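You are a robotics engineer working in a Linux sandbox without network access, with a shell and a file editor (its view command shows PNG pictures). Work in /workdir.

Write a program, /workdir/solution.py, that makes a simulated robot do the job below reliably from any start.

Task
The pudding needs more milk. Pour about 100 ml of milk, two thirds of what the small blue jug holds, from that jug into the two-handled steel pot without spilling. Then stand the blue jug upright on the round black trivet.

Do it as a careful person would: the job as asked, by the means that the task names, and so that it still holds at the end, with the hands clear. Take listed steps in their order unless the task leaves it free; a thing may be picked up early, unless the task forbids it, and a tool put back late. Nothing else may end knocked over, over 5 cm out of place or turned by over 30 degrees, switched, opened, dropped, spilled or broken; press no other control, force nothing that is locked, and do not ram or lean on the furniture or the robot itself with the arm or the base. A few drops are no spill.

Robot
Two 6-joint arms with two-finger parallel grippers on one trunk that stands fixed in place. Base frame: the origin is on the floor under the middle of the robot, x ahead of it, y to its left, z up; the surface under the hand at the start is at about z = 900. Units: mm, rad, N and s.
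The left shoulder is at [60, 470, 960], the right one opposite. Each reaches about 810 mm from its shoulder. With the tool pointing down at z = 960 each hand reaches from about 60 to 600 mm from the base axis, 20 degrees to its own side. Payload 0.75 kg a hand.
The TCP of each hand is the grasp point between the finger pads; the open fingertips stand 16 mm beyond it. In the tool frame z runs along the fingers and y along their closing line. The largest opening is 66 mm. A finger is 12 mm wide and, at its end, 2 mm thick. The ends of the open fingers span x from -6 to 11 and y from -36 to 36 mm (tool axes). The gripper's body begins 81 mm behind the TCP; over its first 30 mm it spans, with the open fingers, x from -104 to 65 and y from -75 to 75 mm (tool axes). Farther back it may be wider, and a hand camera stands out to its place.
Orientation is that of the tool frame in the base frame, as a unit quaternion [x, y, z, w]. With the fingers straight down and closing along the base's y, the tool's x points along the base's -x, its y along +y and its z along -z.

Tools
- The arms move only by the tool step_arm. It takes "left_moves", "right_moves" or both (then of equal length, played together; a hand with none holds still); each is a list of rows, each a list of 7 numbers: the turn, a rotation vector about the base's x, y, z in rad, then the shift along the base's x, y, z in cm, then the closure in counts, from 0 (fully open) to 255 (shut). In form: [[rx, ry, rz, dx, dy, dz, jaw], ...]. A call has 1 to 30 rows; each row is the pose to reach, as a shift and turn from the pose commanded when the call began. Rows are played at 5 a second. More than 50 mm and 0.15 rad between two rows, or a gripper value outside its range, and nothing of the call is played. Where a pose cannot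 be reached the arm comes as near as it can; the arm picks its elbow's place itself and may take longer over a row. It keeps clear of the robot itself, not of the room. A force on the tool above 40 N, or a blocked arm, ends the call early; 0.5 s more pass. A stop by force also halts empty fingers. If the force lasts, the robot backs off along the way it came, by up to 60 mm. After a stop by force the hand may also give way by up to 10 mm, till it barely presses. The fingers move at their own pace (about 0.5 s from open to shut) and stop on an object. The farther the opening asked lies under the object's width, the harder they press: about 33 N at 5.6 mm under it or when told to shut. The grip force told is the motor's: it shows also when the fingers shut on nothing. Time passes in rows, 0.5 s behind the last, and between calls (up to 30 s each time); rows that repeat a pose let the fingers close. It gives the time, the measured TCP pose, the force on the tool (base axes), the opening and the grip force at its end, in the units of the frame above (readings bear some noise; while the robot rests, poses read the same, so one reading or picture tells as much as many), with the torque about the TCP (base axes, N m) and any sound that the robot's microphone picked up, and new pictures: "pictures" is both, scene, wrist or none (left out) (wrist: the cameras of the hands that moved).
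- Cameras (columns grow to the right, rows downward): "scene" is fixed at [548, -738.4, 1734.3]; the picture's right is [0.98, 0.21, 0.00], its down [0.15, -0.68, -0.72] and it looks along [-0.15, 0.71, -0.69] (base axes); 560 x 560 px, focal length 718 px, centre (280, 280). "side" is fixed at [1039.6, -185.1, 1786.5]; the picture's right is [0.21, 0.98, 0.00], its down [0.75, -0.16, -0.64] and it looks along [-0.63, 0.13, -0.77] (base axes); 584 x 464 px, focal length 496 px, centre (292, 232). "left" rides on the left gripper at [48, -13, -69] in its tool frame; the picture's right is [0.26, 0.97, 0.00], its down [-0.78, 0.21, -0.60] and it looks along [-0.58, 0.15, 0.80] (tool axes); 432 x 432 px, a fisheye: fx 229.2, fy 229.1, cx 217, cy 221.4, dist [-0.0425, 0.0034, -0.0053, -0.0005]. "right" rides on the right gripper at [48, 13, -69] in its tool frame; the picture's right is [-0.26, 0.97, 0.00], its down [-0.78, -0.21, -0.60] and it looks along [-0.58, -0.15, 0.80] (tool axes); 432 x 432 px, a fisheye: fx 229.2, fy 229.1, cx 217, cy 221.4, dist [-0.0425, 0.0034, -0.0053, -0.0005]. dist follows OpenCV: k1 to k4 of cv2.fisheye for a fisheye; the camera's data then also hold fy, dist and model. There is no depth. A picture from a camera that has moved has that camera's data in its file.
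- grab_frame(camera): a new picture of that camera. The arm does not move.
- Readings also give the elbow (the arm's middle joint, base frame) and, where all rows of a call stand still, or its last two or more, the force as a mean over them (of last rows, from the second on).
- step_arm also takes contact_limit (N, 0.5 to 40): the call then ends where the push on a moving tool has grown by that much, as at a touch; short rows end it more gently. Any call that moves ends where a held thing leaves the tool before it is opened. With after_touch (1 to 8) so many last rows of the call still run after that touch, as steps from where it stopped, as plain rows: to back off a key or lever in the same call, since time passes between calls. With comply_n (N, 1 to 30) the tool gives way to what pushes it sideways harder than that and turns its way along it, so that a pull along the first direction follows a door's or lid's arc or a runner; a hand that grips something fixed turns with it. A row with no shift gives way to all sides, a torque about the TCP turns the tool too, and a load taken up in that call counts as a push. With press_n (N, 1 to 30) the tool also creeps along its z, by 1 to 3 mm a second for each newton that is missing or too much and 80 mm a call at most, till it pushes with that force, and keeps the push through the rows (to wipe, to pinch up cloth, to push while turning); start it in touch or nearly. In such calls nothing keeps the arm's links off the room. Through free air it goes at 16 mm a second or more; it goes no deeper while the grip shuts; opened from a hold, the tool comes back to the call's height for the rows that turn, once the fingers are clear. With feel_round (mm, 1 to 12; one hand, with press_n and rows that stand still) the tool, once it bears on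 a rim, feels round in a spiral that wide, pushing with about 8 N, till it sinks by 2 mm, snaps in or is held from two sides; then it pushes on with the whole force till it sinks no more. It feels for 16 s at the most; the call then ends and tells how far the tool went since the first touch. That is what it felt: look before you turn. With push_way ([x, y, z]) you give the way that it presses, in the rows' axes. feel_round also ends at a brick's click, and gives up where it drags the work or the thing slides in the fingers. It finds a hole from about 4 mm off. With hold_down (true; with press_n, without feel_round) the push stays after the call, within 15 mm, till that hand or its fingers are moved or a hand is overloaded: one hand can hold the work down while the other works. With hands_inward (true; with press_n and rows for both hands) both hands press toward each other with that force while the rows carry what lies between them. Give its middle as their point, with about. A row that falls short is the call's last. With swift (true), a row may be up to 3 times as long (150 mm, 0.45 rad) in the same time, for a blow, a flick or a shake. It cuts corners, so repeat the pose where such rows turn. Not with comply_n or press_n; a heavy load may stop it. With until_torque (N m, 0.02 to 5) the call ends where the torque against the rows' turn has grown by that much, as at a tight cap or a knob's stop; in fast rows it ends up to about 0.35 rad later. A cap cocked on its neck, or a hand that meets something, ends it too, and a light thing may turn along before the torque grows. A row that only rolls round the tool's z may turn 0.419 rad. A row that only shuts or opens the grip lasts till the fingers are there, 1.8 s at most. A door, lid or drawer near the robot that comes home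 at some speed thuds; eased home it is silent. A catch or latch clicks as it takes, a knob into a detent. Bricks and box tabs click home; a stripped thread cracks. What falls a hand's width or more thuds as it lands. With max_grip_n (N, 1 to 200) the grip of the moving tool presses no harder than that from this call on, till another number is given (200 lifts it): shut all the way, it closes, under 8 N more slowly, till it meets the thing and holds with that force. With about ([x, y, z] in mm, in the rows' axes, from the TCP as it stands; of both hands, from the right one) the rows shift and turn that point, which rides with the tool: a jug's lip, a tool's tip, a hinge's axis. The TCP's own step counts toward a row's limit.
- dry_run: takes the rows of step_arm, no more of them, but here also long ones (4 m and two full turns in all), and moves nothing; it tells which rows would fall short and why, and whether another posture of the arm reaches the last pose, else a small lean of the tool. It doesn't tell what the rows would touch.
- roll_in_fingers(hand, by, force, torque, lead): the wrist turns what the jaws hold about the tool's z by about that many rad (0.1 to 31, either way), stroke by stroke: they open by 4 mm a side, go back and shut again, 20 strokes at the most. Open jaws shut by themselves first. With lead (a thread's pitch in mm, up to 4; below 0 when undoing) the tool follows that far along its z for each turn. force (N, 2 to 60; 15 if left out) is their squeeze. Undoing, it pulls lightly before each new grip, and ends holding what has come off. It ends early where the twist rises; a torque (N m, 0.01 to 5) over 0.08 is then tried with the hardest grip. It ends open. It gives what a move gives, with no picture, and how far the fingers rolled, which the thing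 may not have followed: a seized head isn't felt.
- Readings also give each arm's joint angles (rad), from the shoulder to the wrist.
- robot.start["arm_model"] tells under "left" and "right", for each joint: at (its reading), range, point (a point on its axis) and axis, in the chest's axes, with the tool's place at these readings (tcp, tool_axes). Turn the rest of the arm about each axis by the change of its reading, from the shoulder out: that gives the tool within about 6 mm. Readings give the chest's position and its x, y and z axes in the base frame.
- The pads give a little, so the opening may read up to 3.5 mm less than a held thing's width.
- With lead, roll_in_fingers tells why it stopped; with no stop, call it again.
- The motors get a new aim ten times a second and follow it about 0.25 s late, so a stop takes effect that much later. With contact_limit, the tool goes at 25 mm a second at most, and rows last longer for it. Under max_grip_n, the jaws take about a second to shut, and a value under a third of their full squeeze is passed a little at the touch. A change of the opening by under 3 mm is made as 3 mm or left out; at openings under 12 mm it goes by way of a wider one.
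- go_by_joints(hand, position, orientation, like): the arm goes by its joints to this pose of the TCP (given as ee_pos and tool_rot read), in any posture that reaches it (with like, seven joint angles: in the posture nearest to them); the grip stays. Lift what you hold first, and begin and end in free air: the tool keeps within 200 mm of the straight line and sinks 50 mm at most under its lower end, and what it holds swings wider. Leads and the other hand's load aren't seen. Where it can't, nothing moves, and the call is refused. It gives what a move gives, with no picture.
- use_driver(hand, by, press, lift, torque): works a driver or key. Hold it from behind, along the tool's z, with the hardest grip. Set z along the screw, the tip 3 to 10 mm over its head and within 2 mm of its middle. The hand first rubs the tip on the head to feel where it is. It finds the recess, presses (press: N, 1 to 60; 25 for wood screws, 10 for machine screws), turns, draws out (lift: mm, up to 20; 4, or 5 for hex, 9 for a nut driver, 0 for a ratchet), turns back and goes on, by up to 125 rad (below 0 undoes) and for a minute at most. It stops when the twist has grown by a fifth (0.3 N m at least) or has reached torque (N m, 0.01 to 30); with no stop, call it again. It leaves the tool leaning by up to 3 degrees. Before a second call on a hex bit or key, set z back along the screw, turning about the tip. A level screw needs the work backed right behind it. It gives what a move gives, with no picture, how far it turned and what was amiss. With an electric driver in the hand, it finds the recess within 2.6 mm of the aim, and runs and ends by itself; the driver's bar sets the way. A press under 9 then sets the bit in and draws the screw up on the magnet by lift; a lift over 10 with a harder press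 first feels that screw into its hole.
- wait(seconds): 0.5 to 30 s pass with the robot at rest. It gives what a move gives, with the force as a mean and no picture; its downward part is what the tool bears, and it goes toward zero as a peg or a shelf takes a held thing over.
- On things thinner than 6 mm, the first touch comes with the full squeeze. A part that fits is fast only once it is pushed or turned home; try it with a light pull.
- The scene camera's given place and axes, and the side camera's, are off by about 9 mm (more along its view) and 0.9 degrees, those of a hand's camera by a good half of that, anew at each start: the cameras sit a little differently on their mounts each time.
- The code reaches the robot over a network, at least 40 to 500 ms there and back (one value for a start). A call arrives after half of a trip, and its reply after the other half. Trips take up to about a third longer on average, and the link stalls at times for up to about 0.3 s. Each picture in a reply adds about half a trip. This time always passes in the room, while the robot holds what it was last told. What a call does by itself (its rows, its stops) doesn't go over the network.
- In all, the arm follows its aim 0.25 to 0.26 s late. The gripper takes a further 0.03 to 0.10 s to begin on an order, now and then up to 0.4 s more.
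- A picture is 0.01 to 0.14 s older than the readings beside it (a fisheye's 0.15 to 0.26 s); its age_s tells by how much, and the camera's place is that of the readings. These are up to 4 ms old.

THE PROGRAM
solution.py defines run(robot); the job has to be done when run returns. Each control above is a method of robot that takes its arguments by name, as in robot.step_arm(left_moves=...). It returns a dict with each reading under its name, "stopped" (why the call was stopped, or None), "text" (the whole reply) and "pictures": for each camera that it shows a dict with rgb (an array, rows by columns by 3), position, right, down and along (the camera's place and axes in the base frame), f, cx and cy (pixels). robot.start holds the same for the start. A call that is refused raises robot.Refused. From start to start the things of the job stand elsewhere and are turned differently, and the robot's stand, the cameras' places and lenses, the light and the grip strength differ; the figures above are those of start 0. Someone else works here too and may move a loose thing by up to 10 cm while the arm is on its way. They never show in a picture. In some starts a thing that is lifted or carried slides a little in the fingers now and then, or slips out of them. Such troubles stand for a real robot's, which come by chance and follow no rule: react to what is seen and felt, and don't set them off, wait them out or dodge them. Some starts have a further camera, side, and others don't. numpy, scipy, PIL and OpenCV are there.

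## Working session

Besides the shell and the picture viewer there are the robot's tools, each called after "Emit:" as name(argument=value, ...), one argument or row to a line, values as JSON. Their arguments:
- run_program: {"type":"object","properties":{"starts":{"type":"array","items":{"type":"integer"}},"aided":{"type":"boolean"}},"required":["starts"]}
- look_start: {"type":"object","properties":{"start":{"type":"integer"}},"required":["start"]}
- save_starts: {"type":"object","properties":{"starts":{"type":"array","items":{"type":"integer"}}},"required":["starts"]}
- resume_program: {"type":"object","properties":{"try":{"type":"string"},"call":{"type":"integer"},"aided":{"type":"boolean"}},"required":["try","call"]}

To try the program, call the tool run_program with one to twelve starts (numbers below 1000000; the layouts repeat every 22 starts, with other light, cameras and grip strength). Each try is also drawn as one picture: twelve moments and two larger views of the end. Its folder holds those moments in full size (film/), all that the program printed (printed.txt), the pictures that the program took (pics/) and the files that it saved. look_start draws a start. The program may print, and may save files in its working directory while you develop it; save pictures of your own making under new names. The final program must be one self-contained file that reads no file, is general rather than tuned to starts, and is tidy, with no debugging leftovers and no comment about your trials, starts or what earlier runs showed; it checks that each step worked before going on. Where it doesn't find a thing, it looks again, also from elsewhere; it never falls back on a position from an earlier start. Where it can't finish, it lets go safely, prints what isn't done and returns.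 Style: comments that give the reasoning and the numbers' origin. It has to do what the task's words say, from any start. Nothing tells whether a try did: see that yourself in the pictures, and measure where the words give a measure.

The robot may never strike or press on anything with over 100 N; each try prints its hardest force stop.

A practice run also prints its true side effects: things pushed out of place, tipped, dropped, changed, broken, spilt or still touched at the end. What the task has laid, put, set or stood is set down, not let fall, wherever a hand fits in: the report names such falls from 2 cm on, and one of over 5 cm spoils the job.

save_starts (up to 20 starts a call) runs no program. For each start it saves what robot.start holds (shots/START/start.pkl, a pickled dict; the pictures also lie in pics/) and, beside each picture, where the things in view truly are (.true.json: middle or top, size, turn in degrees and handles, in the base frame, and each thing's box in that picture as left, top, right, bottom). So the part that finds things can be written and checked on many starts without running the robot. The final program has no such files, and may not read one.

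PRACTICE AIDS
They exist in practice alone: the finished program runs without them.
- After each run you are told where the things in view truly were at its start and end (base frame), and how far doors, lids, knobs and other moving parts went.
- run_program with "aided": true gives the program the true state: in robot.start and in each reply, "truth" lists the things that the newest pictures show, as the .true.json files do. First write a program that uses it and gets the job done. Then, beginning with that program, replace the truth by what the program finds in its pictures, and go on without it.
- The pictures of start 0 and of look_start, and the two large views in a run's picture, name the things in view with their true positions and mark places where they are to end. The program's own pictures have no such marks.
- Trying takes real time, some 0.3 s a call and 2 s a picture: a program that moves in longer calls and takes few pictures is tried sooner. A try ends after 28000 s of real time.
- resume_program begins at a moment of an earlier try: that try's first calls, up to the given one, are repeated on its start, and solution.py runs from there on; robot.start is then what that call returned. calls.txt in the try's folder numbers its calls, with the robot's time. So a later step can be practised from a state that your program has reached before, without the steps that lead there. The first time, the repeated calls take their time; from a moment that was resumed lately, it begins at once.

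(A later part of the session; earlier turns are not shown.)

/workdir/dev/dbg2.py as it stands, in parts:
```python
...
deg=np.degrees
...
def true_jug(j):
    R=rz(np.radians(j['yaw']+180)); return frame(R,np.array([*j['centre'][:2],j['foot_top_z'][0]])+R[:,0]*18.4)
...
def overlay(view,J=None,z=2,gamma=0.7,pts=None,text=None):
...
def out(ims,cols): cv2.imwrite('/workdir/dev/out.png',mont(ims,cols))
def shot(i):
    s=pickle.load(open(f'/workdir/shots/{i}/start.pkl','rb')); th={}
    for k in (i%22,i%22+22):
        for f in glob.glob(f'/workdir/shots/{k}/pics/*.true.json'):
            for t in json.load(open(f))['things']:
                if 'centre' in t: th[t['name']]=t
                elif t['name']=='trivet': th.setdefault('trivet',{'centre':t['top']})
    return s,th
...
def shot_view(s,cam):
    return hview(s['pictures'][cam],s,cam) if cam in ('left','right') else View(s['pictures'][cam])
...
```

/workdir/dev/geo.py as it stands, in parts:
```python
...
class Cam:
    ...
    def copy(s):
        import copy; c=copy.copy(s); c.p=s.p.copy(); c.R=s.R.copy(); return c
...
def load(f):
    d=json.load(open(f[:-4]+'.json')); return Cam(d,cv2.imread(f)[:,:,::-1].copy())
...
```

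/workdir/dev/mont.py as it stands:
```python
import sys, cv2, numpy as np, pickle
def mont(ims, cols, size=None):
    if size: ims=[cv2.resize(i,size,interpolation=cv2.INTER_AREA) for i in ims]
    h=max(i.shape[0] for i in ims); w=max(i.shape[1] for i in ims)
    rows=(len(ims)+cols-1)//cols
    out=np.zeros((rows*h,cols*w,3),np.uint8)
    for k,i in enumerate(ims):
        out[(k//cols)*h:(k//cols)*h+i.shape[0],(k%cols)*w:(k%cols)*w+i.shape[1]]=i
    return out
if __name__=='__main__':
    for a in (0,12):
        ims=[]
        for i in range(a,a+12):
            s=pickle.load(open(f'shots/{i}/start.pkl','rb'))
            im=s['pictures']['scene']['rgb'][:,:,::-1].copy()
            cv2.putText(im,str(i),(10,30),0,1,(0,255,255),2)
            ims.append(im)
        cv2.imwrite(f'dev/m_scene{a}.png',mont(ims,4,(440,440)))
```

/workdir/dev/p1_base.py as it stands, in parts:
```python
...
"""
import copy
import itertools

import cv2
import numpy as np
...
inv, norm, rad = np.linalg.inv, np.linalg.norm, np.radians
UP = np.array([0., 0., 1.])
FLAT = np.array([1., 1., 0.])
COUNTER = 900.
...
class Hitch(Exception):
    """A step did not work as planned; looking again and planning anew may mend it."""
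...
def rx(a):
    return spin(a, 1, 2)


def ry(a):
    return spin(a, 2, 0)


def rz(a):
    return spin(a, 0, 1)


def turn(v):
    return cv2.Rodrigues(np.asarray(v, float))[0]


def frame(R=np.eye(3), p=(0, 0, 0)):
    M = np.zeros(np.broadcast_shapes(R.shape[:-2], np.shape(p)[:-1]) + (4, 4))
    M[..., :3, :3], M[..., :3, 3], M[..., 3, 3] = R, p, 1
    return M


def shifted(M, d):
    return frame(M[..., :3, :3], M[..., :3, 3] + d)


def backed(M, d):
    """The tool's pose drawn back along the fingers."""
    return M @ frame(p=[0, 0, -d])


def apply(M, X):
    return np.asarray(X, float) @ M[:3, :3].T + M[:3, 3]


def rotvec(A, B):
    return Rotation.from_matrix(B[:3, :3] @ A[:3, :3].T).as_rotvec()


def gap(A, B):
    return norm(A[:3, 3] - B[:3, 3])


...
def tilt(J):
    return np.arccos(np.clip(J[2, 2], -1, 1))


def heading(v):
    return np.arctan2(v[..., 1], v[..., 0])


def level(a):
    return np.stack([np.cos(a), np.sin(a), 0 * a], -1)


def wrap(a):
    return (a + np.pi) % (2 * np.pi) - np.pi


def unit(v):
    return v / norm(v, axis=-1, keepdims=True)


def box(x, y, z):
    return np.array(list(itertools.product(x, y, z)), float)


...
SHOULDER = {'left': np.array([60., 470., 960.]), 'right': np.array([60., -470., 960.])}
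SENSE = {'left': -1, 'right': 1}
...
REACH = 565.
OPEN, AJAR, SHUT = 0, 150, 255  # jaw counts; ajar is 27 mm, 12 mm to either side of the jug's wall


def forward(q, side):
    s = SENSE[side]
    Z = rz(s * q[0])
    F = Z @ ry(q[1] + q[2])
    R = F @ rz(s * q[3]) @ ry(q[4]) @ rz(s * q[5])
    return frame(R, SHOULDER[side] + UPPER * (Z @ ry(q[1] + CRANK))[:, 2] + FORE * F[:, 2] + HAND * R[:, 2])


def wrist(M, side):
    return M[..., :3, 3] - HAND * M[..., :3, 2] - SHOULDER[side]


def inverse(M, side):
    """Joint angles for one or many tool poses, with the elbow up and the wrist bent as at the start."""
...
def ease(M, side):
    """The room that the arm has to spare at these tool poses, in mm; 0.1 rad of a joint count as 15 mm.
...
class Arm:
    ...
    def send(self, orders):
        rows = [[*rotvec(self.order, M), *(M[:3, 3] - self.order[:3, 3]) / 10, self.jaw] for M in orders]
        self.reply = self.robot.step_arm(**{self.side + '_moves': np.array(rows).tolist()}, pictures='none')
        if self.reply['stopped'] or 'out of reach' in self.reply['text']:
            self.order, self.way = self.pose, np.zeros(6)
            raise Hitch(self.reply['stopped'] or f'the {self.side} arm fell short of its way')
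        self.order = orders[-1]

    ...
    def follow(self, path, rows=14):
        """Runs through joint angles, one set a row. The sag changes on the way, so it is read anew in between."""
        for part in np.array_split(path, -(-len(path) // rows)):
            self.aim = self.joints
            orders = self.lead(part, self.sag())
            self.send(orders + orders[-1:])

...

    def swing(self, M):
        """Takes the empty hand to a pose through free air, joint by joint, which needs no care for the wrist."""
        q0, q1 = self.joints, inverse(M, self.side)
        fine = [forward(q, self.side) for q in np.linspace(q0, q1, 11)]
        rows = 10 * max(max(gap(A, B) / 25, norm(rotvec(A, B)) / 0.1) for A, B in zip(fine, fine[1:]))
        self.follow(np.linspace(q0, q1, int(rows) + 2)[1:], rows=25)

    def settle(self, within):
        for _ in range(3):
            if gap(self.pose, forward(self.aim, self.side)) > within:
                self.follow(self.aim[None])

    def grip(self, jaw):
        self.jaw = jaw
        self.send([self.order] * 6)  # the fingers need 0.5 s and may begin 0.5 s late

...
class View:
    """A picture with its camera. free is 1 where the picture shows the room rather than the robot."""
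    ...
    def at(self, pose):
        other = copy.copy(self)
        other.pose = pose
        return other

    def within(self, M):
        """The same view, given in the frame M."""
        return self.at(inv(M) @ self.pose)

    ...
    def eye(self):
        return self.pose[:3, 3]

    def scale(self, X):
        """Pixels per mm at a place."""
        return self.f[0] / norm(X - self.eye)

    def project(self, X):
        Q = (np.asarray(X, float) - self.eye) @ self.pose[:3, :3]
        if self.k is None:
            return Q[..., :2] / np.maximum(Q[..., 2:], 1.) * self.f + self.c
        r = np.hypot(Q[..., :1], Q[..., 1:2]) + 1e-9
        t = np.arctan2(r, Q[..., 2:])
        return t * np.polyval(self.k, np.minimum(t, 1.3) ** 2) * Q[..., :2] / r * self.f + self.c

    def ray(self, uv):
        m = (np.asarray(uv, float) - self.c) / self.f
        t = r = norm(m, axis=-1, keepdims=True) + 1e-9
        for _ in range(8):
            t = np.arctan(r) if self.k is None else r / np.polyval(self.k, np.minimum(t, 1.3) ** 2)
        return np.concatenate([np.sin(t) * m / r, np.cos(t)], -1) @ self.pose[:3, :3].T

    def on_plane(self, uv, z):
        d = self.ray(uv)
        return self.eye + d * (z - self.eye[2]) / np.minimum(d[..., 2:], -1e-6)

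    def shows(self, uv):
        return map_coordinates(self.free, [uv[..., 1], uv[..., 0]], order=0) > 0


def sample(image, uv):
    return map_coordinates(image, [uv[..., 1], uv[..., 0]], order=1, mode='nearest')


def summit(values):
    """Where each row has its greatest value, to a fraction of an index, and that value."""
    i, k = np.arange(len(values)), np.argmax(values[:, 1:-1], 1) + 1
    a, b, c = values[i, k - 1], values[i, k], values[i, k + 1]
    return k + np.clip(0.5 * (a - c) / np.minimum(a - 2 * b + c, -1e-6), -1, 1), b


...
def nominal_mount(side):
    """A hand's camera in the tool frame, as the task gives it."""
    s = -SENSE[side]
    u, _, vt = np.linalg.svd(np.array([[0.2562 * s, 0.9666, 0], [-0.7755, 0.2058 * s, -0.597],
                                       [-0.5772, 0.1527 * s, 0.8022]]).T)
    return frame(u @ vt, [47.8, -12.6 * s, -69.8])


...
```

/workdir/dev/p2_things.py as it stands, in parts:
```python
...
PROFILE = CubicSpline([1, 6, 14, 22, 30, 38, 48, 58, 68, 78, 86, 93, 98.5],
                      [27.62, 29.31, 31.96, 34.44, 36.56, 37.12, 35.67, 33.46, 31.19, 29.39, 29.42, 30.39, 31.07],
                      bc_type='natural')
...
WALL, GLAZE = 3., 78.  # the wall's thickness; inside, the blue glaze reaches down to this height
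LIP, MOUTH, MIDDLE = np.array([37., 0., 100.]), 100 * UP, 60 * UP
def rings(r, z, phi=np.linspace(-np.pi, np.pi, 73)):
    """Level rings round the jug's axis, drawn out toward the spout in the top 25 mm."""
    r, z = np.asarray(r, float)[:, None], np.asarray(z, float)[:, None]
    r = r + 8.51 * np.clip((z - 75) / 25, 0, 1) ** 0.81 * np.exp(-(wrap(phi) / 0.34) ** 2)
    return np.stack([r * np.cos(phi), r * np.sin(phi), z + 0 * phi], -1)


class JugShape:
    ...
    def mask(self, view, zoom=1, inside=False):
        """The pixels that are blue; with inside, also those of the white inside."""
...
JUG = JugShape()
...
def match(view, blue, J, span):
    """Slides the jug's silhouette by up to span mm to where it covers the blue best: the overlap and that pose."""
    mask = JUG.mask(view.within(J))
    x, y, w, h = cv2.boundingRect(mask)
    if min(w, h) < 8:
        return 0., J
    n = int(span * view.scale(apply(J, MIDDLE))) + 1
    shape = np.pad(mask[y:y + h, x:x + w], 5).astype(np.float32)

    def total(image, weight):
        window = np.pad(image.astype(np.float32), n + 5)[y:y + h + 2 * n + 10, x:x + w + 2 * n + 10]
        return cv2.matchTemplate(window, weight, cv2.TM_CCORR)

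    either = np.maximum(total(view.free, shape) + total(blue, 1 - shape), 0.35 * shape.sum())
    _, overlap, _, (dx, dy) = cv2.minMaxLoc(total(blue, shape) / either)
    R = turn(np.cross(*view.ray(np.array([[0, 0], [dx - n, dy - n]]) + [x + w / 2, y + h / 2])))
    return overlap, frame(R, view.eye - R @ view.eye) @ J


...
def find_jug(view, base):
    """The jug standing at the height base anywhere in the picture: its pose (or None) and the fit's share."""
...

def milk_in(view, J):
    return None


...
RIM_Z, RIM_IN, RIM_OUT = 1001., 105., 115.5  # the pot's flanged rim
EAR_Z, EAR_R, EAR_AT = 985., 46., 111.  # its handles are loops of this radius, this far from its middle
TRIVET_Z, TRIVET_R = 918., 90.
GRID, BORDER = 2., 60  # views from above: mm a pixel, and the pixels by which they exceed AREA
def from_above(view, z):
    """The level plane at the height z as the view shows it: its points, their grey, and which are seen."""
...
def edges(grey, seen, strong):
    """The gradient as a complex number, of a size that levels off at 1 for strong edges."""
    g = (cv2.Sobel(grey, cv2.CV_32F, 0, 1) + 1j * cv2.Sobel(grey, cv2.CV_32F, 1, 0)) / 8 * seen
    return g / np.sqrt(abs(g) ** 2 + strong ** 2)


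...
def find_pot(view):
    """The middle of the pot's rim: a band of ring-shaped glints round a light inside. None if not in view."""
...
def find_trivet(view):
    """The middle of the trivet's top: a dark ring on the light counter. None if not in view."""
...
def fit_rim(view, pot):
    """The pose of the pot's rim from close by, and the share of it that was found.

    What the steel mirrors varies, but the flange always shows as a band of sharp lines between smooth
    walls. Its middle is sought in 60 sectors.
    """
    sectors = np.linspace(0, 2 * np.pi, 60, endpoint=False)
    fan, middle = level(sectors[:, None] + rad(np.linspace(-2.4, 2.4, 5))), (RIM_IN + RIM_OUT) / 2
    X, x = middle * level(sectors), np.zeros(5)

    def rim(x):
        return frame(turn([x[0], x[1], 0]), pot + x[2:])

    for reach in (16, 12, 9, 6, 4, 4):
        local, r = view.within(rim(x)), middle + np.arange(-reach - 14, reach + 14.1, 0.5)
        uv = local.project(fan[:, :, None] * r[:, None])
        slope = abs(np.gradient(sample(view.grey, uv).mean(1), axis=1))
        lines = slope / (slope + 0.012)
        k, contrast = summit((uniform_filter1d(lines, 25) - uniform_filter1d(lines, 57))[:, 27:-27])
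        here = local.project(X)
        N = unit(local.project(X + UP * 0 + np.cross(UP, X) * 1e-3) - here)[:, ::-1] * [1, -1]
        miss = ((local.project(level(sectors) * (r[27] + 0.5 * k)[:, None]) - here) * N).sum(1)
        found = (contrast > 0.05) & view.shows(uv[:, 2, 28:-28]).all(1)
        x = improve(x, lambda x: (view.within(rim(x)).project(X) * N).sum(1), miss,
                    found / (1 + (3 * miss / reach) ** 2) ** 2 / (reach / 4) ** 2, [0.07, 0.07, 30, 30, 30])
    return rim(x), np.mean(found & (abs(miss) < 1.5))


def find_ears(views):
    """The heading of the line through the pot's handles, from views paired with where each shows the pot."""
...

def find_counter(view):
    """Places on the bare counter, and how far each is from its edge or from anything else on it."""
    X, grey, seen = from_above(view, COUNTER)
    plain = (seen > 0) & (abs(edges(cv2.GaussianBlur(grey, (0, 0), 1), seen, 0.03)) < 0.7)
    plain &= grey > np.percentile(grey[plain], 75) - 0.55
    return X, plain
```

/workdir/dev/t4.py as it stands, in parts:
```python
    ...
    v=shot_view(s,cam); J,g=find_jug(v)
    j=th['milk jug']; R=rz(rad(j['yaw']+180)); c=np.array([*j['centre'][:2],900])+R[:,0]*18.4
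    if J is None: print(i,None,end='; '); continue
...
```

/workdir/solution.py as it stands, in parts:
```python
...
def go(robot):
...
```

View /workdir/start0/pics/000_scene.png

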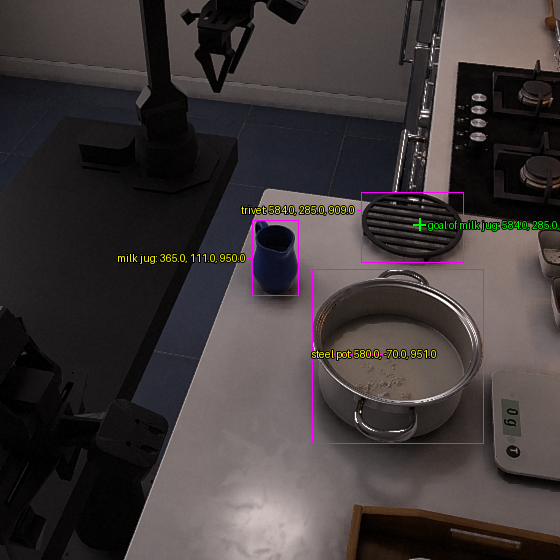

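```bash
cd /workdir/dev; cat p1_base.py p2_things.py > sol.py; cat > t6.py <<'EOF'
from dbg2 import *
import sol, time
log=[]
def spy(X,score,least):
    log.append((X[60:-60,60:-60],score[60:-60,60:-60])); return X[0,0]
sol.peak=spy
for cam in ('scene','side','left','right'):
    for i in range(40):
        s,th=shot(i)
        if cam not in s['pictures']: continue
        v=shot_view(s,cam); log.clear(); find_pot(v); find_trivet(v)
        for (X,sc),name in zip(log,('steel pot','trivet')):
            if name not in th: continue
            d=norm(X[...,:2]-th[name]['centre'][:2],axis=-1); t=sc[d<70].max(); f=sc*(d>=70); k=np.unravel_index(f.argmax(),f.shape)
            if f.max()>(0.33 if name=='steel pot' else 0.5) and f.max()>t-0.1: print(cam,i,name,round(t,2),round(f.max(),2),X[k][:2],th[name]['centre'][:2], th['trivet']['centre'][:2] if name!='trivet' else th['steel pot']['centre'][:2])
EOF
time python t6.py
```

```text
scene 25 steel pot 0.64 0.54 [ 554. -160.] [524.0, -60.0] [550.0, 282.0]
scene 38 steel pot 0.66 0.56 [ 576. -152.] [522.0, -106.0] [512.0, 241.0]
side 5 trivet 0.67 0.61 [ 588. -292.] [594.0, 324.0] [517.0, -31.0]
side 8 steel pot 0.35 0.35 [478.  68.] [530.0, -120.0] [550.0, 195.0]
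side 9 steel pot 0.59 0.49 [ 572. -128.] [528.0, -51.0] [619.0, 268.0]
side 25 steel pot 0.56 0.48 [ 484. -118.] [524.0, -60.0] [550.0, 282.0]
side 32 steel pot 0.49 0.42 [482.  52.] [530.0, -20.0] [578.0, 297.0]
left 0 steel pot 0.0 0.33 [518. 324.] [580.0, -70.0] [584.0, 285.0]
left 6 steel pot 0.0 0.35 [552. 202.] [530.0, -70.0] [619.0, 235.0]
left 13 steel pot 0.0 0.37 [572. 184.] [580.0, -70.0] [642.0, 197.0]
left 18 steel pot 0.0 0.36 [448. 378.] [580.0, -20.0] [657.0, 282.0]
left 29 steel pot 0.0 0.4 [418. 308.] [580.0, -120.0] [665.0, 193.0]
left 31 steel pot 0.32 0.35 [466.  -4.] [528.0, -51.0] [619.0, 268.0]
left 35 steel pot 0.0 0.38 [562. 180.] [580.0, -70.0] [642.0, 197.0]
left 37 steel pot 0.0 0.34 [406. 396.] [530.0, -20.0] [598.0, 275.0]
right 3 trivet 0.0 0.56 [ 784. -328.] [550.0, 282.0] [524.0, -60.0]
right 10 trivet 0.0 0.51 [ 776. -350.] [578.0, 297.0] [530.0, -20.0]
right 25 trivet 0.0 0.55 [ 762. -332.] [550.0, 282.0] [524.0, -60.0]
right 27 trivet 0.0 0.51 [ 792. -332.] [594.0, 324.0] [517.0, -31.0]
right 32 trivet 0.0 0.52 [ 770. -348.] [578.0, 297.0] [530.0, -20.0]
real	0m52.880s
user	0m52.234s
sys	0m0.748s
```

```bash
cd /workdir/dev; cat > t7.py <<'EOF'
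from dbg2 import *
L=pickle.load(open('/workdir/runs/012_start2/log.pkl','rb'))
print([ (k,list(r.keys())) for k,_,r in L if k=='grab_frame'][0])
P=[(i,r) for i,(k,a,r) in enumerate(L) if k=='grab_frame' and 'right' in r['pictures']]
ims=[]
for i,r in [P[0],P[1],P[4],P[9],P[-2],P[-1]]:
    v=View(r['pictures']['right'],shifted(nominal_mount('right'),[4,0,-7])); im=overlay(v,z=1,gamma=0.5,text=i); ims.append(im)
out(ims,3)
print(P[0][1]['pictures']['right'].keys(), P[0][1]['text'][:600])
EOF
python t7.py; python t2.py 2>&1 | tail -15; python t7.py >/dev/null
```

```text
('grab_frame', ['stopped', 'text', 'taken', 'truth', 'pictures'])
dict_keys(['position', 'right', 'down', 'along', 'f', 'cx', 'cy', 'fy', 'dist', 'model', 'age_s', 'rgb']) taken
Traceback (most recent call last):
  File "/workdir/dev/t2.py", line 9, in <module>
    J=true_jug(L[0]); m=JUG.mask(v.at(inv(J)@v.pose),1); b=blue_mask(v)
                                                           ^^^^^^^^^
NameError: name 'blue_mask' is not defined
```

View /workdir/dev/out.png

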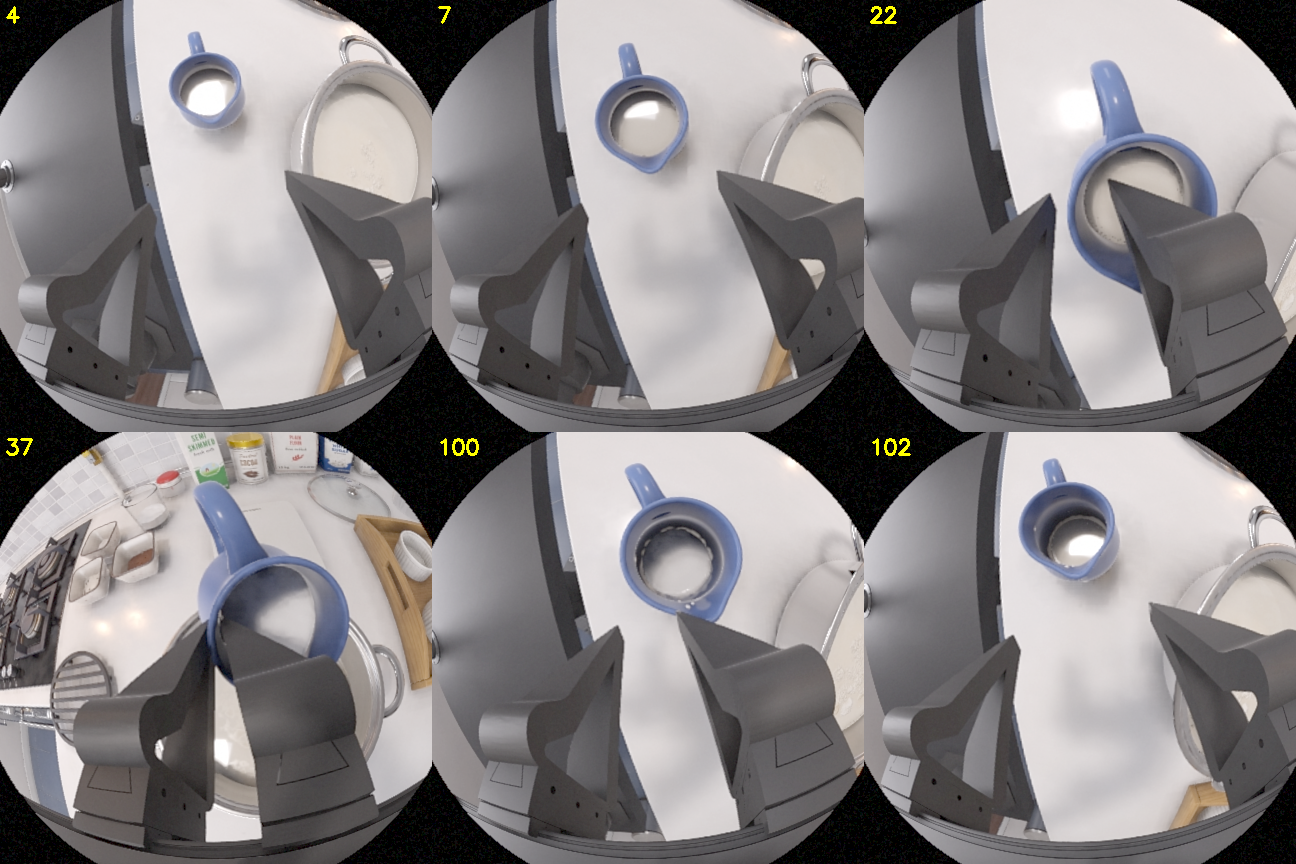

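```bash
cd /workdir/dev; python - <<'EOF'
s=open('p1_base.py').read()
s=s.replace("import copy\nimport itertools\n","import copy\nimport itertools\nfrom collections import namedtuple\n")
s=s.replace('''def apply(M, X):
    return np.asarray(X, float) @ M[:3, :3].T + M[:3, 3]
''','''def apply(M, X):
    """Points given in the frame M, in the frame that M is given in; of many frames, all the points of each."""
    return np.asarray(X, float) @ np.swapaxes(M[..., :3, :3], -1, -2) + (M[:3, 3] if M.ndim == 2 else M[..., None, :3, 3])


def pivoted(M, R, point):
    return frame(R, point - R @ point) @ M
''')
s=s.replace('''OPEN, AJAR, SHUT = 0, 150, 255  # jaw counts; ajar is 27 mm, 12 mm to either side of the jug's wall
''','''OPEN, AJAR, SHUT = 0, 150, 255  # jaw counts; ajar is 27 mm, 12 mm to either side of the jug's wall
# Corners of the hand in the tool frame, as the pictures show it: finger rail, camera, motor block and wrist.
HAND_HULL = np.r_[box((-30, 35), (-75, 0, 75), (-100, -70)), box((40, 65), (-25, 25), (-88, -62)),
                  box((-104, -40), (-25, 25), (-140, -95)), box((-35, 35), (-35, 35), (-230, -130))]
OPEN_HULL = np.r_[HAND_HULL, box((-6, 11), (-36, 36), (16,))]
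ALOFT = 1050.  # an empty hand travels 3 cm above the tallest thing near it, the jug on the trivet
''')
old=s[s.index("    def swing(self, M):"):s.index("    def settle(self, within):")]
new='''    def swing(self, M):
        """Takes the empty hand to a pose joint by joint, which needs no care for the wrist, arching if it would dip."""
        q0, q1, t = self.joints, inverse(M, self.side), np.linspace(0, 1, 21)[:, None]
        for arch in np.arange(0, 0.7, 0.05):
            path = q0 + t * (q1 - q0) - arch * np.sin(np.pi * t) * np.eye(6)[1]
            poses = np.array([forward(q, self.side) for q in path])
            lowest = apply(poses, OPEN_HULL)[..., 2].min(1)
            if lowest.min() > min(lowest[0], lowest[-1], ALOFT) - 3:
                break
        rows = 20 * max(max(gap(A, B) / 24, norm(rotvec(A, B)) / 0.085) for A, B in zip(poses, poses[1:]))
        self.follow(CubicSpline(t[:, 0], path)(np.linspace(0, 1, int(rows) + 2)[1:]), rows=25)

'''
s=s.replace(old,new)
s=s.replace('''        self.reply = self.robot.step_arm(**{self.side + '_moves': np.array(rows).tolist()}, pictures='none')
''','''        try:
            self.reply = self.robot.step_arm(**{self.side + '_moves': np.array(rows).tolist()}, pictures='none')
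        except self.robot.Refused as refusal:
            raise Hitch(f'a move was refused: {refusal}') from refusal
''')
open('p1_base.py','w').write(s)

s=open('p2_things.py').read()
s=s.replace("X + UP * 0 + np.cross(UP, X) * 1e-3","X + np.cross(UP, X) * 1e-3")
s=s.replace('''    R = turn(np.cross(*view.ray(np.array([[0, 0], [dx - n, dy - n]]) + [x + w / 2, y + h / 2])))
    return overlap, frame(R, view.eye - R @ view.eye) @ J
''','''    R = turn(np.cross(*view.ray(np.array([[0, 0], [dx - n, dy - n]]) + [x + w / 2, y + h / 2])))
    return overlap, pivoted(J, R, view.eye)
''')
s=s.replace('''def milk_in(view, J):
    return None
''','''def milk_level(view, J):
    """The height at which the jug's shaded far wall meets the bright milk, or None if no such edge shows."""
    local, z = view.within(J), np.arange(8, GLAZE - 4, 0.5)
    X = rings(PROFILE(z) - WALL, z, heading(-local.eye) + np.linspace(-0.7, 0.7, 29))
    uv = local.project(X)
    seen = local.shows(uv) & (norm(local.on_plane(uv, MOUTH[2])[..., :2], axis=-1) < 26.5)  # through the mouth
    grey, seen = sample(view.grey, uv), seen[:-6] & seen[6:]
    rise = ((grey[:-6] - grey[6:]) * seen).sum(1) / np.maximum(seen.sum(1), 12)
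    k, step = summit(rise[None])
    return z[3] + 0.5 * k[0] if step[0] > 0.12 else None
''')
s=s[:s.index("def find_counter(view):")]+'''def find_bare(view, J):
    """Places on the counter, 1 cm apart, that are over 6 cm from its edge and from all things but the jug."""
    X, grey, seen = from_above(view, COUNTER)
    plain = (seen > 0) & (abs(edges(cv2.GaussianBlur(grey, (0, 0), 1), seen, 0.03)) < 0.75)
    plain &= grey > np.percentile(grey[plain], 75) - 0.7
    jug = cv2.dilate(JUG.mask(view.within(J), inside=True), np.ones((3, 3)), iterations=int(12 * view.scale(J[:3, 3])))
    hidden = sample(jug, view.project(X)) > 0
    _, labels = cv2.connectedComponents(cv2.erode(plain.astype(np.uint8), np.ones((5, 5))))
    beside = labels[(norm((X - J[:3, 3]) * FLAT, axis=-1) < 120) & (labels > 0)]
    if not len(beside):
        return np.zeros((0, 3))
    top = cv2.dilate((labels == np.bincount(beside).argmax()).astype(np.uint8), np.ones((5, 5)))
    outline = cv2.fillConvexPoly(np.zeros_like(top), cv2.convexHull(cv2.findNonZero(top)), 1)
    room = GRID * cv2.distanceTransform(top | (outline & hidden), cv2.DIST_L2, 5)
    return X[::5, ::5][room[::5, ::5] > 60]


'''
open('p2_things.py','w').write(s)
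EOF
cat > p3_plan.py <<'EOF'
# ------------------------------------------------------------------------------------------------ plans
# A state of the jug is x, y and z of its mouth, the heading of its spout, and its tilt toward the spout.
# A hold is a hand's pose in the jug's frame. Merits and costs are mm of room to spare.
Hold = namedtuple('Hold', 'side grasp cost pours')
Leg = namedtuple('Leg', 'merit hold keys')
BACK = 85.  # this far back along the fingers their tips are 5 cm over the jug
LIFT = 45.  # lifted this far, the jug clears the trivet by over 2 cm
CLEAR, PLENTY, HOPELESS = 22., 20., -40.  # the least distance from the pot; merits that leave no wish, or no hope


def posed(state):
    R = rz(state[..., 3]) @ ry(state[..., 4])
    return frame(R, state[..., :3] - R @ MOUTH)


def state_of(J):
    return np.r_[apply(J, MOUTH), heading(J[:3, 1]) - np.pi / 2, np.arctan2(-J[2, 0], J[2, 2])]


def raised(state, d):
    return state + d * np.eye(5)[2]


def between(keys, n=12):
    return np.concatenate([np.linspace(a, b, n + 1)[1:] for a, b in zip(keys, keys[1:])])


def standing(places):
    """The jug's states on these places, at 24 headings each."""
    return np.array([[*(place + MOUTH), yaw, 0] for place in places for yaw in rad(np.arange(0, 360, 15))])


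def pinch(side, where, hand, lean):
    """A pinch of the wall, where degrees from the spout, with the tool leaning along the wall to either hand.

    The pads lie 15 mm under the rim, where the neck is straight enough for them not to creep, and 5 degrees
    outward like the wall below. The lean, toward the camera's side, keeps the wrist within reach. Only a
    pinch abreast of the spout that leans toward it ends up level, and out of the stream, when pouring.
    """
    R = rz(rad(where - 90)) @ rx(rad(5)) @ ry(hand * rad(lean)) @ np.diag([hand, -hand, -1.])
    cost = 3 * (hand == SENSE[side]) + 3 * (abs(where) in (45, 135)) + 8 * (lean > 20)  # the camera sees best outside
    return Hold(side, frame(R, 27.3 * level(rad(where)) + 84.5 * UP), cost, where == 90 * hand and lean == 20)


HOLDS = [pinch(side, sign * where, hand, lean) for side in SHOULDER for sign in (1, -1)
         for where in range(45, 136, 15) for hand in (1, -1) for lean in (20, 28)]


def ease_at(holds, states):
    """For each hold and state of the standing jug: the room for coming, gripping and lifting."""
    M = posed(states) @ np.array([hold.grasp for hold in holds])[:, None]
    M = np.array([M, backed(M, BACK), shifted(M, LIFT * UP)])
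    left = np.array([[hold.side == 'left'] for hold in holds])
    return np.minimum(np.where(left, ease(M, 'left'), ease(M, 'right')).min(0), PLENTY)


class Standing:
    """The goal of standing the jug in one of these states."""

    def __init__(self, states, costs=0.):
        self.states, self.costs = states, costs + np.zeros(len(states))

    def ends(self, hold):
        """The ways in which a route can end, as their keys, their room and their costs."""
        above = self.states.copy()
        above[:, 2] = np.maximum(above[:, 2] + 25, COUNTER + MOUTH[2] + LIFT)
        M = posed(self.states) @ hold.grasp
        room = ease(np.array([M, backed(M, 45), posed(above) @ hold.grasp]), hold.side).min(0)
        return np.stack([above, self.states], 1), room, self.costs


class Pouring:
    """The goal of tilting the jug over the pot, from well before the first drop up to the last tilt."""

    def __init__(self, pot, first, last):
        self.pot, self.first = pot, first
        self.tilts = np.r_[first - rad(14), np.linspace(first - rad(4), last, 4)]

    def state(self, hold, yaw, offset, angle):
        """The lip offset from the pot's middle toward the shoulder, and as low as the rim lets jug and hand go."""
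        R = rz(yaw) @ ry(angle)
        lowest = ((np.r_[JUG.hull, apply(hold.grasp, HAND_HULL)] - LIP) @ R[2]).min()
        offset = offset + 280 * max(self.first - rad(4) - angle, 0)  # 5 mm a degree nearer while nothing can run yet
        lip = self.pot + offset * unit((SHOULDER[hold.side] - self.pot) * FLAT) + (CLEAR + 4 - lowest) * UP
        return np.r_[lip + R @ (MOUTH - LIP), yaw, angle]

    def ends(self, hold):
        """The spout points back at the shoulder, some 25 degrees off that line so that the wrist stays bent."""
        if not hold.pours:
            return np.zeros((1, 2, 5)), np.array([-np.inf]), np.zeros(1)
        home, keys, costs = (SHOULDER[hold.side] - self.pot) * FLAT, [], []
        for off, offset, near in itertools.product((15, 25, 35), (15, 30, 45), (420, 470)):
            yaw = heading(home) + SENSE[hold.side] * rad(off)
            entry = self.pot + max(norm(home) - near, 120) * unit(home) + (MOUTH[2] + CLEAR + 10) * UP
            keys.append([np.r_[entry, yaw, rad(12)], *(self.state(hold, yaw, offset, t) for t in self.tilts)])
            costs.append(0.3 * (offset - 15) + 0.1 * abs(off - 25))
        keys = np.array(keys)
        return keys, ease(posed(keys) @ hold.grasp, hold.side).min(1), np.array(costs)


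class Planner:
    """Chooses hand, hold and route so that the arm stays at ease and everything clears the pot."""

    def __init__(self, pot, ears, trivet, bare):
        self.pot, self.ears = pot, [pot + s * EAR_AT * level(ears) for s in (1, -1)]
        bare = bare[(self.clearance(bare) > 75) & (norm((bare - trivet) * FLAT, axis=1) > TRIVET_R + 75)]
        left, right = (norm((bare - S) * FLAT, axis=1) for S in SHOULDER.values())
        # Places to change the grip at: the best for both arms alike, and those that favour either.
        picks = {np.maximum(left + bias, right - bias).argmin() for bias in (-70, -35, 0, 35, 70) if len(bare)}
        self.stops = standing(bare[sorted(picks)])

    def clearance(self, X):
        """How far points are from the pot, taken as three upright cylinders."""
        parts = [(self.pot, RIM_OUT), *((ear, EAR_R) for ear in self.ears)]
        return np.maximum(np.min([norm((X - c) * FLAT, axis=-1) - r for c, r in parts], 0), X[..., 2] - RIM_Z)

    def route(self, hold, start, end):
        """The best way from start to the keys of end: turning either way round, bowed toward the shoulder or not."""
        start = raised(start, max(COUNTER + MOUTH[2] + LIFT - start[2], 0))
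        short, legs = wrap(end[0, 3] - start[3]), []
        for spin_by, bow, high in itertools.product((short, short - np.sign(short) * 2 * np.pi), (0, 60, 120), (0, 1)):
            keys = end + (start[3] + spin_by - end[0, 3]) * np.eye(5)[3]
            middle = (start + keys[0]) / 2
            middle[:3] += bow * unit((SHOULDER[hold.side] - middle[:3]) * FLAT)
            keys = np.array([start, raised(middle, high * abs(start[2] - end[0, 2]) / 2), *keys])
            J = posed(between(keys))
            M = J @ hold.grasp
            if abs(np.diff(inverse(M, hold.side), axis=0)).max() < 0.6:  # else a roll joint would pass its end
                free = self.clearance(np.concatenate([apply(J, JUG.hull), apply(M, HAND_HULL)], 1)).min()
                room = min(ease(M, hold.side).min(), PLENTY, PLENTY + 5 * (free - CLEAR))
                legs.append(Leg(room - 0.02 * bow - 0.5 * abs(spin_by), hold, keys))
        return max(legs, key=lambda leg: leg.merit, default=Leg(-np.inf, hold, None))

    def direct(self, holds, start, goal, held=False):
        """The best single leg. The room at its two ends bounds its merit, so only few routes need to be tried."""
        options = []
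        for hold, here in zip(holds, [PLENTY] if held else ease_at(holds, start[None])[:, 0]):
            if here > HOPELESS:
                options += [(min(here, room) - hold.cost - cost, here, cost, hold, keys)
                            for keys, room, cost in zip(*goal.ends(hold)) if room > HOPELESS]
        best = Leg(-np.inf, None, None)
        for bound, here, cost, hold, keys in sorted(options, key=lambda option: -option[0])[:30]:
            if bound > best.merit + 2:
                leg = self.route(hold, start, keys)
                merit = min(min(here, leg.merit) - hold.cost - cost, bound)
                best = leg._replace(merit=merit) if merit > best.merit else best
        return best

    def plan(self, holds, start, goal, held):
        """The next leg, and whether it ends at the goal rather than at a place to change the grip."""
        leg = self.direct(holds, start, goal, held)
        if leg.merit >= 0 or not len(self.stops):
            return leg, True
        first = ease_at(holds, self.stops)
        first = first if held else np.minimum(first, ease_at(holds, start[None]))
        there = [[max(np.minimum(room, PLENTY) - cost)] for _, room, cost in map(goal.ends, HOLDS)]
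        second = np.minimum(ease_at(HOLDS, self.stops), there)
        bounds = np.minimum(*((room - [[hold.cost] for hold in some]).max(0)
                              for room, some in ((first, holds), (second, HOLDS))))
        best, final, merit = leg, True, leg.merit + 10  # a change of grip has to be worth its while
        for k in np.argsort(-bounds, kind='stable')[:40]:
            if bounds[k] > merit + 2:
                leg = self.direct(holds, start, Standing(self.stops[[k]]), held)
                both = min(leg.merit, self.direct(HOLDS, self.stops[k], goal).merit) if leg.merit > merit else merit
                if both > merit:
                    best, final, merit = leg._replace(merit=both), False, both
        return best, final


EOF
cat p1_base.py p2_things.py p3_plan.py > sol.py
cat > t8.py <<'EOF'
from dbg2 import *
import time
ims=[]
def onto(tr):
    offs=[(0,0)]+[(d,s) for d in (12,24,36) for s in ('left',)]
    places=[tr+ (d*unit((SHOULDER[s]-tr)*FLAT) if d else 0) for d,s in offs]
    return Standing(standing(places),np.repeat([0.4*d for d,_ in offs],24))
for i in map(int,sys.argv[1:]):
    s,th=shot(i); v=shot_view(s,'scene'); Jt=true_jug(th['milk jug'])
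    J,q=find_jug(v,COUNTER)
    R=turn(np.cross(unit(apply(J,MIDDLE)-v.eye),unit(apply(Jt,MIDDLE)-v.eye))); v=v.at(pivoted(v.pose,R,v.eye))
    pot=find_pot(v); tr=find_trivet(v); ears=find_ears([(v,pot)]); bare=find_bare(v,Jt)
    t0=time.time(); P=Planner(pot,ears,tr,bare)
    msg=f"{i} pot err {(pot[:2]-th['steel pot']['centre'][:2]).round()} triv {(tr[:2]-th['trivet']['centre'][:2]).round()} stops {P.stops[::24,:2].round().astype(int).tolist()}\n   "
    ims.append(overlay(v,z=1,pts=bare,text=i)[150:500,100:450] if len(bare) else overlay(v,z=1)[150:500,100:450])
    st=state_of(Jt); holds=HOLDS; held=False
    for goal in (Pouring(pot,rad(54),rad(73)),onto(tr)):
        for n in range(3):
            leg,final=P.plan(holds,st,goal,held)
            if leg.hold is None: msg+=' NONE'; break
            g=leg.hold.grasp
            msg+=f" [{leg.hold.side[0]} {leg.merit:.0f} w{deg(heading(g[:3,3])):.0f} l{deg(np.arccos(-g[2,2])):.0f} turn{deg(leg.keys[-1,3]-leg.keys[0,3]):.0f} -> {leg.keys[-1,:2].round() if not(final and isinstance(goal,Pouring)) else 'POUR'}]"
            if final: st=leg.keys[2]; holds=[leg.hold._replace(cost=0)]; held=True; break
            st=leg.keys[-1]; holds=HOLDS; held=False
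    print(msg,round(time.time()-t0,1),norm(leg.keys[-1,:2]-tr[:2]).round(),flush=True)
out(ims,4)
EOF
python t8.py $(seq 0 11)
```

```text
0 pot err [ 0. -4.] triv [ 4. -9.] stops [[370, -80], [370, -40], [370, -30], [370, 140]]
    [l 5 w-60 l28 turn-35 -> [370. -30.]] [r 20 w-90 l21 turn-28 -> POUR] [r 5 w-90 l21 turn28 -> [370. -30.]] [l 5 w-60 l28 turn0 -> [588. 276.]] 0.2 0.0
1 pot err [ 6. -6.] triv [ 6. -1.] stops [[410, 230]]
    [l -16 w-60 l21 turn109 -> [410. 230.]] [l -16 w90 l21 turn71 -> POUR] [l 4 w90 l21 turn34 -> [556. 230.]] 0.1 36.0
2 pot err [0. 2.] triv [1. 6.] stops [[320, 220], [330, -80]]
    [r 19 w-90 l21 turn-30 -> POUR] [r -16 w-90 l21 turn13 -> [330. -80.]] [l -16 w-60 l28 turn0 -> [562. 212.]] 0.1 0.0
3 pot err [6. 0.] triv [6. 0.] stops [[320, 60], [320, 80], [330, -180]]
    [l -2 w90 l21 turn-139 -> POUR] [l 20 w90 l21 turn3 -> [556. 282.]] 0.1 0.0
4 pot err [ 4. -6.] triv [ 2. -2.] stops [[390, 250]]
    [l -15 w90 l21 turn39 -> POUR] [l 19 w90 l21 turn34 -> [562. 244.]] 0.0 0.0
5 pot err [-1. -1.] triv [4. 4.] stops [[320, -40], [320, 0], [320, 40], [320, 80], [330, -80]]
    [l 11 w90 l21 turn15 -> POUR] [l 15 w90 l21 turn28 -> [586. 331.]] 0.0 12.0
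6 pot err [ 2. -6.] triv [ 3. -5.] stops [[320, -80], [320, -40], [320, 0], [320, 40], [320, 60]]
    [l 19 w-90 l21 turn-152 -> [320.   0.]] [r 20 w-90 l21 turn-25 -> POUR] [r -4 w-90 l21 turn-5 -> [320. -40.]] [l -4 w-60 l28 turn45 -> [589. 244.]] 0.3 36.0
7 pot err [ 4. -8.] triv [ 7. -7.] stops [[370, -20], [370, 0], [370, 40], [370, 80]]
    [l -20 w-105 l28 turn103 -> [370. -20.]] [r 17 w120 l21 turn30 -> [370. -20.]] [r 17 w90 l21 turn28 -> POUR] [r -55 w90 l21 turn-88 -> [370. -20.]] [l -55 w60 l28 turn30 -> [639. 201.]] 0.3 36.0
8 pot err [-2.  2.] triv [ 0. -1.] stops [[320, 60], [330, 80]]
    [l -16 w-120 l28 turn-102 -> [320.  60.]] [r -16 w-90 l21 turn-13 -> POUR] [r -16 w-90 l21 turn13 -> [320.  60.]] [l 14 w-60 l21 turn30 -> [540. 200.]] 0.2 12.0
9 pot err [-2. -7.] triv [-3. -8.] stops [[320, 210]]
    [l 0 w90 l21 turn65 -> POUR] [l -2 w90 l21 turn34 -> [582. 273.]] 0.1 36.0
10 pot err [ 4. -2.] triv [4. 1.] stops [[320, 160], [330, -90]]
    [l 11 w90 l21 turn51 -> POUR] [l 20 w90 l21 turn41 -> [582. 298.]] 0.0 0.0Traceback (most recent call last):
  File "/workdir/dev/t8.py", line 25, in <module>
    print(msg,round(time.time()-t0,1),norm(leg.keys[-1,:2]-tr[:2]).round(),flush=True)
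                                           ~~~~~~~~^^^^^^^
TypeError: 'NoneType' object is not subscriptable
```

```bash
cd /workdir/dev; sed -i 's/norm(leg.keys\[-1,:2\]-tr\[:2\]).round(),flush/leg.hold and norm(leg.keys[-1,:2]-tr[:2]).round(),flush/' t8.py; python t8.py $(seq 0 11) >/dev/null
```

```text
(no output)
```

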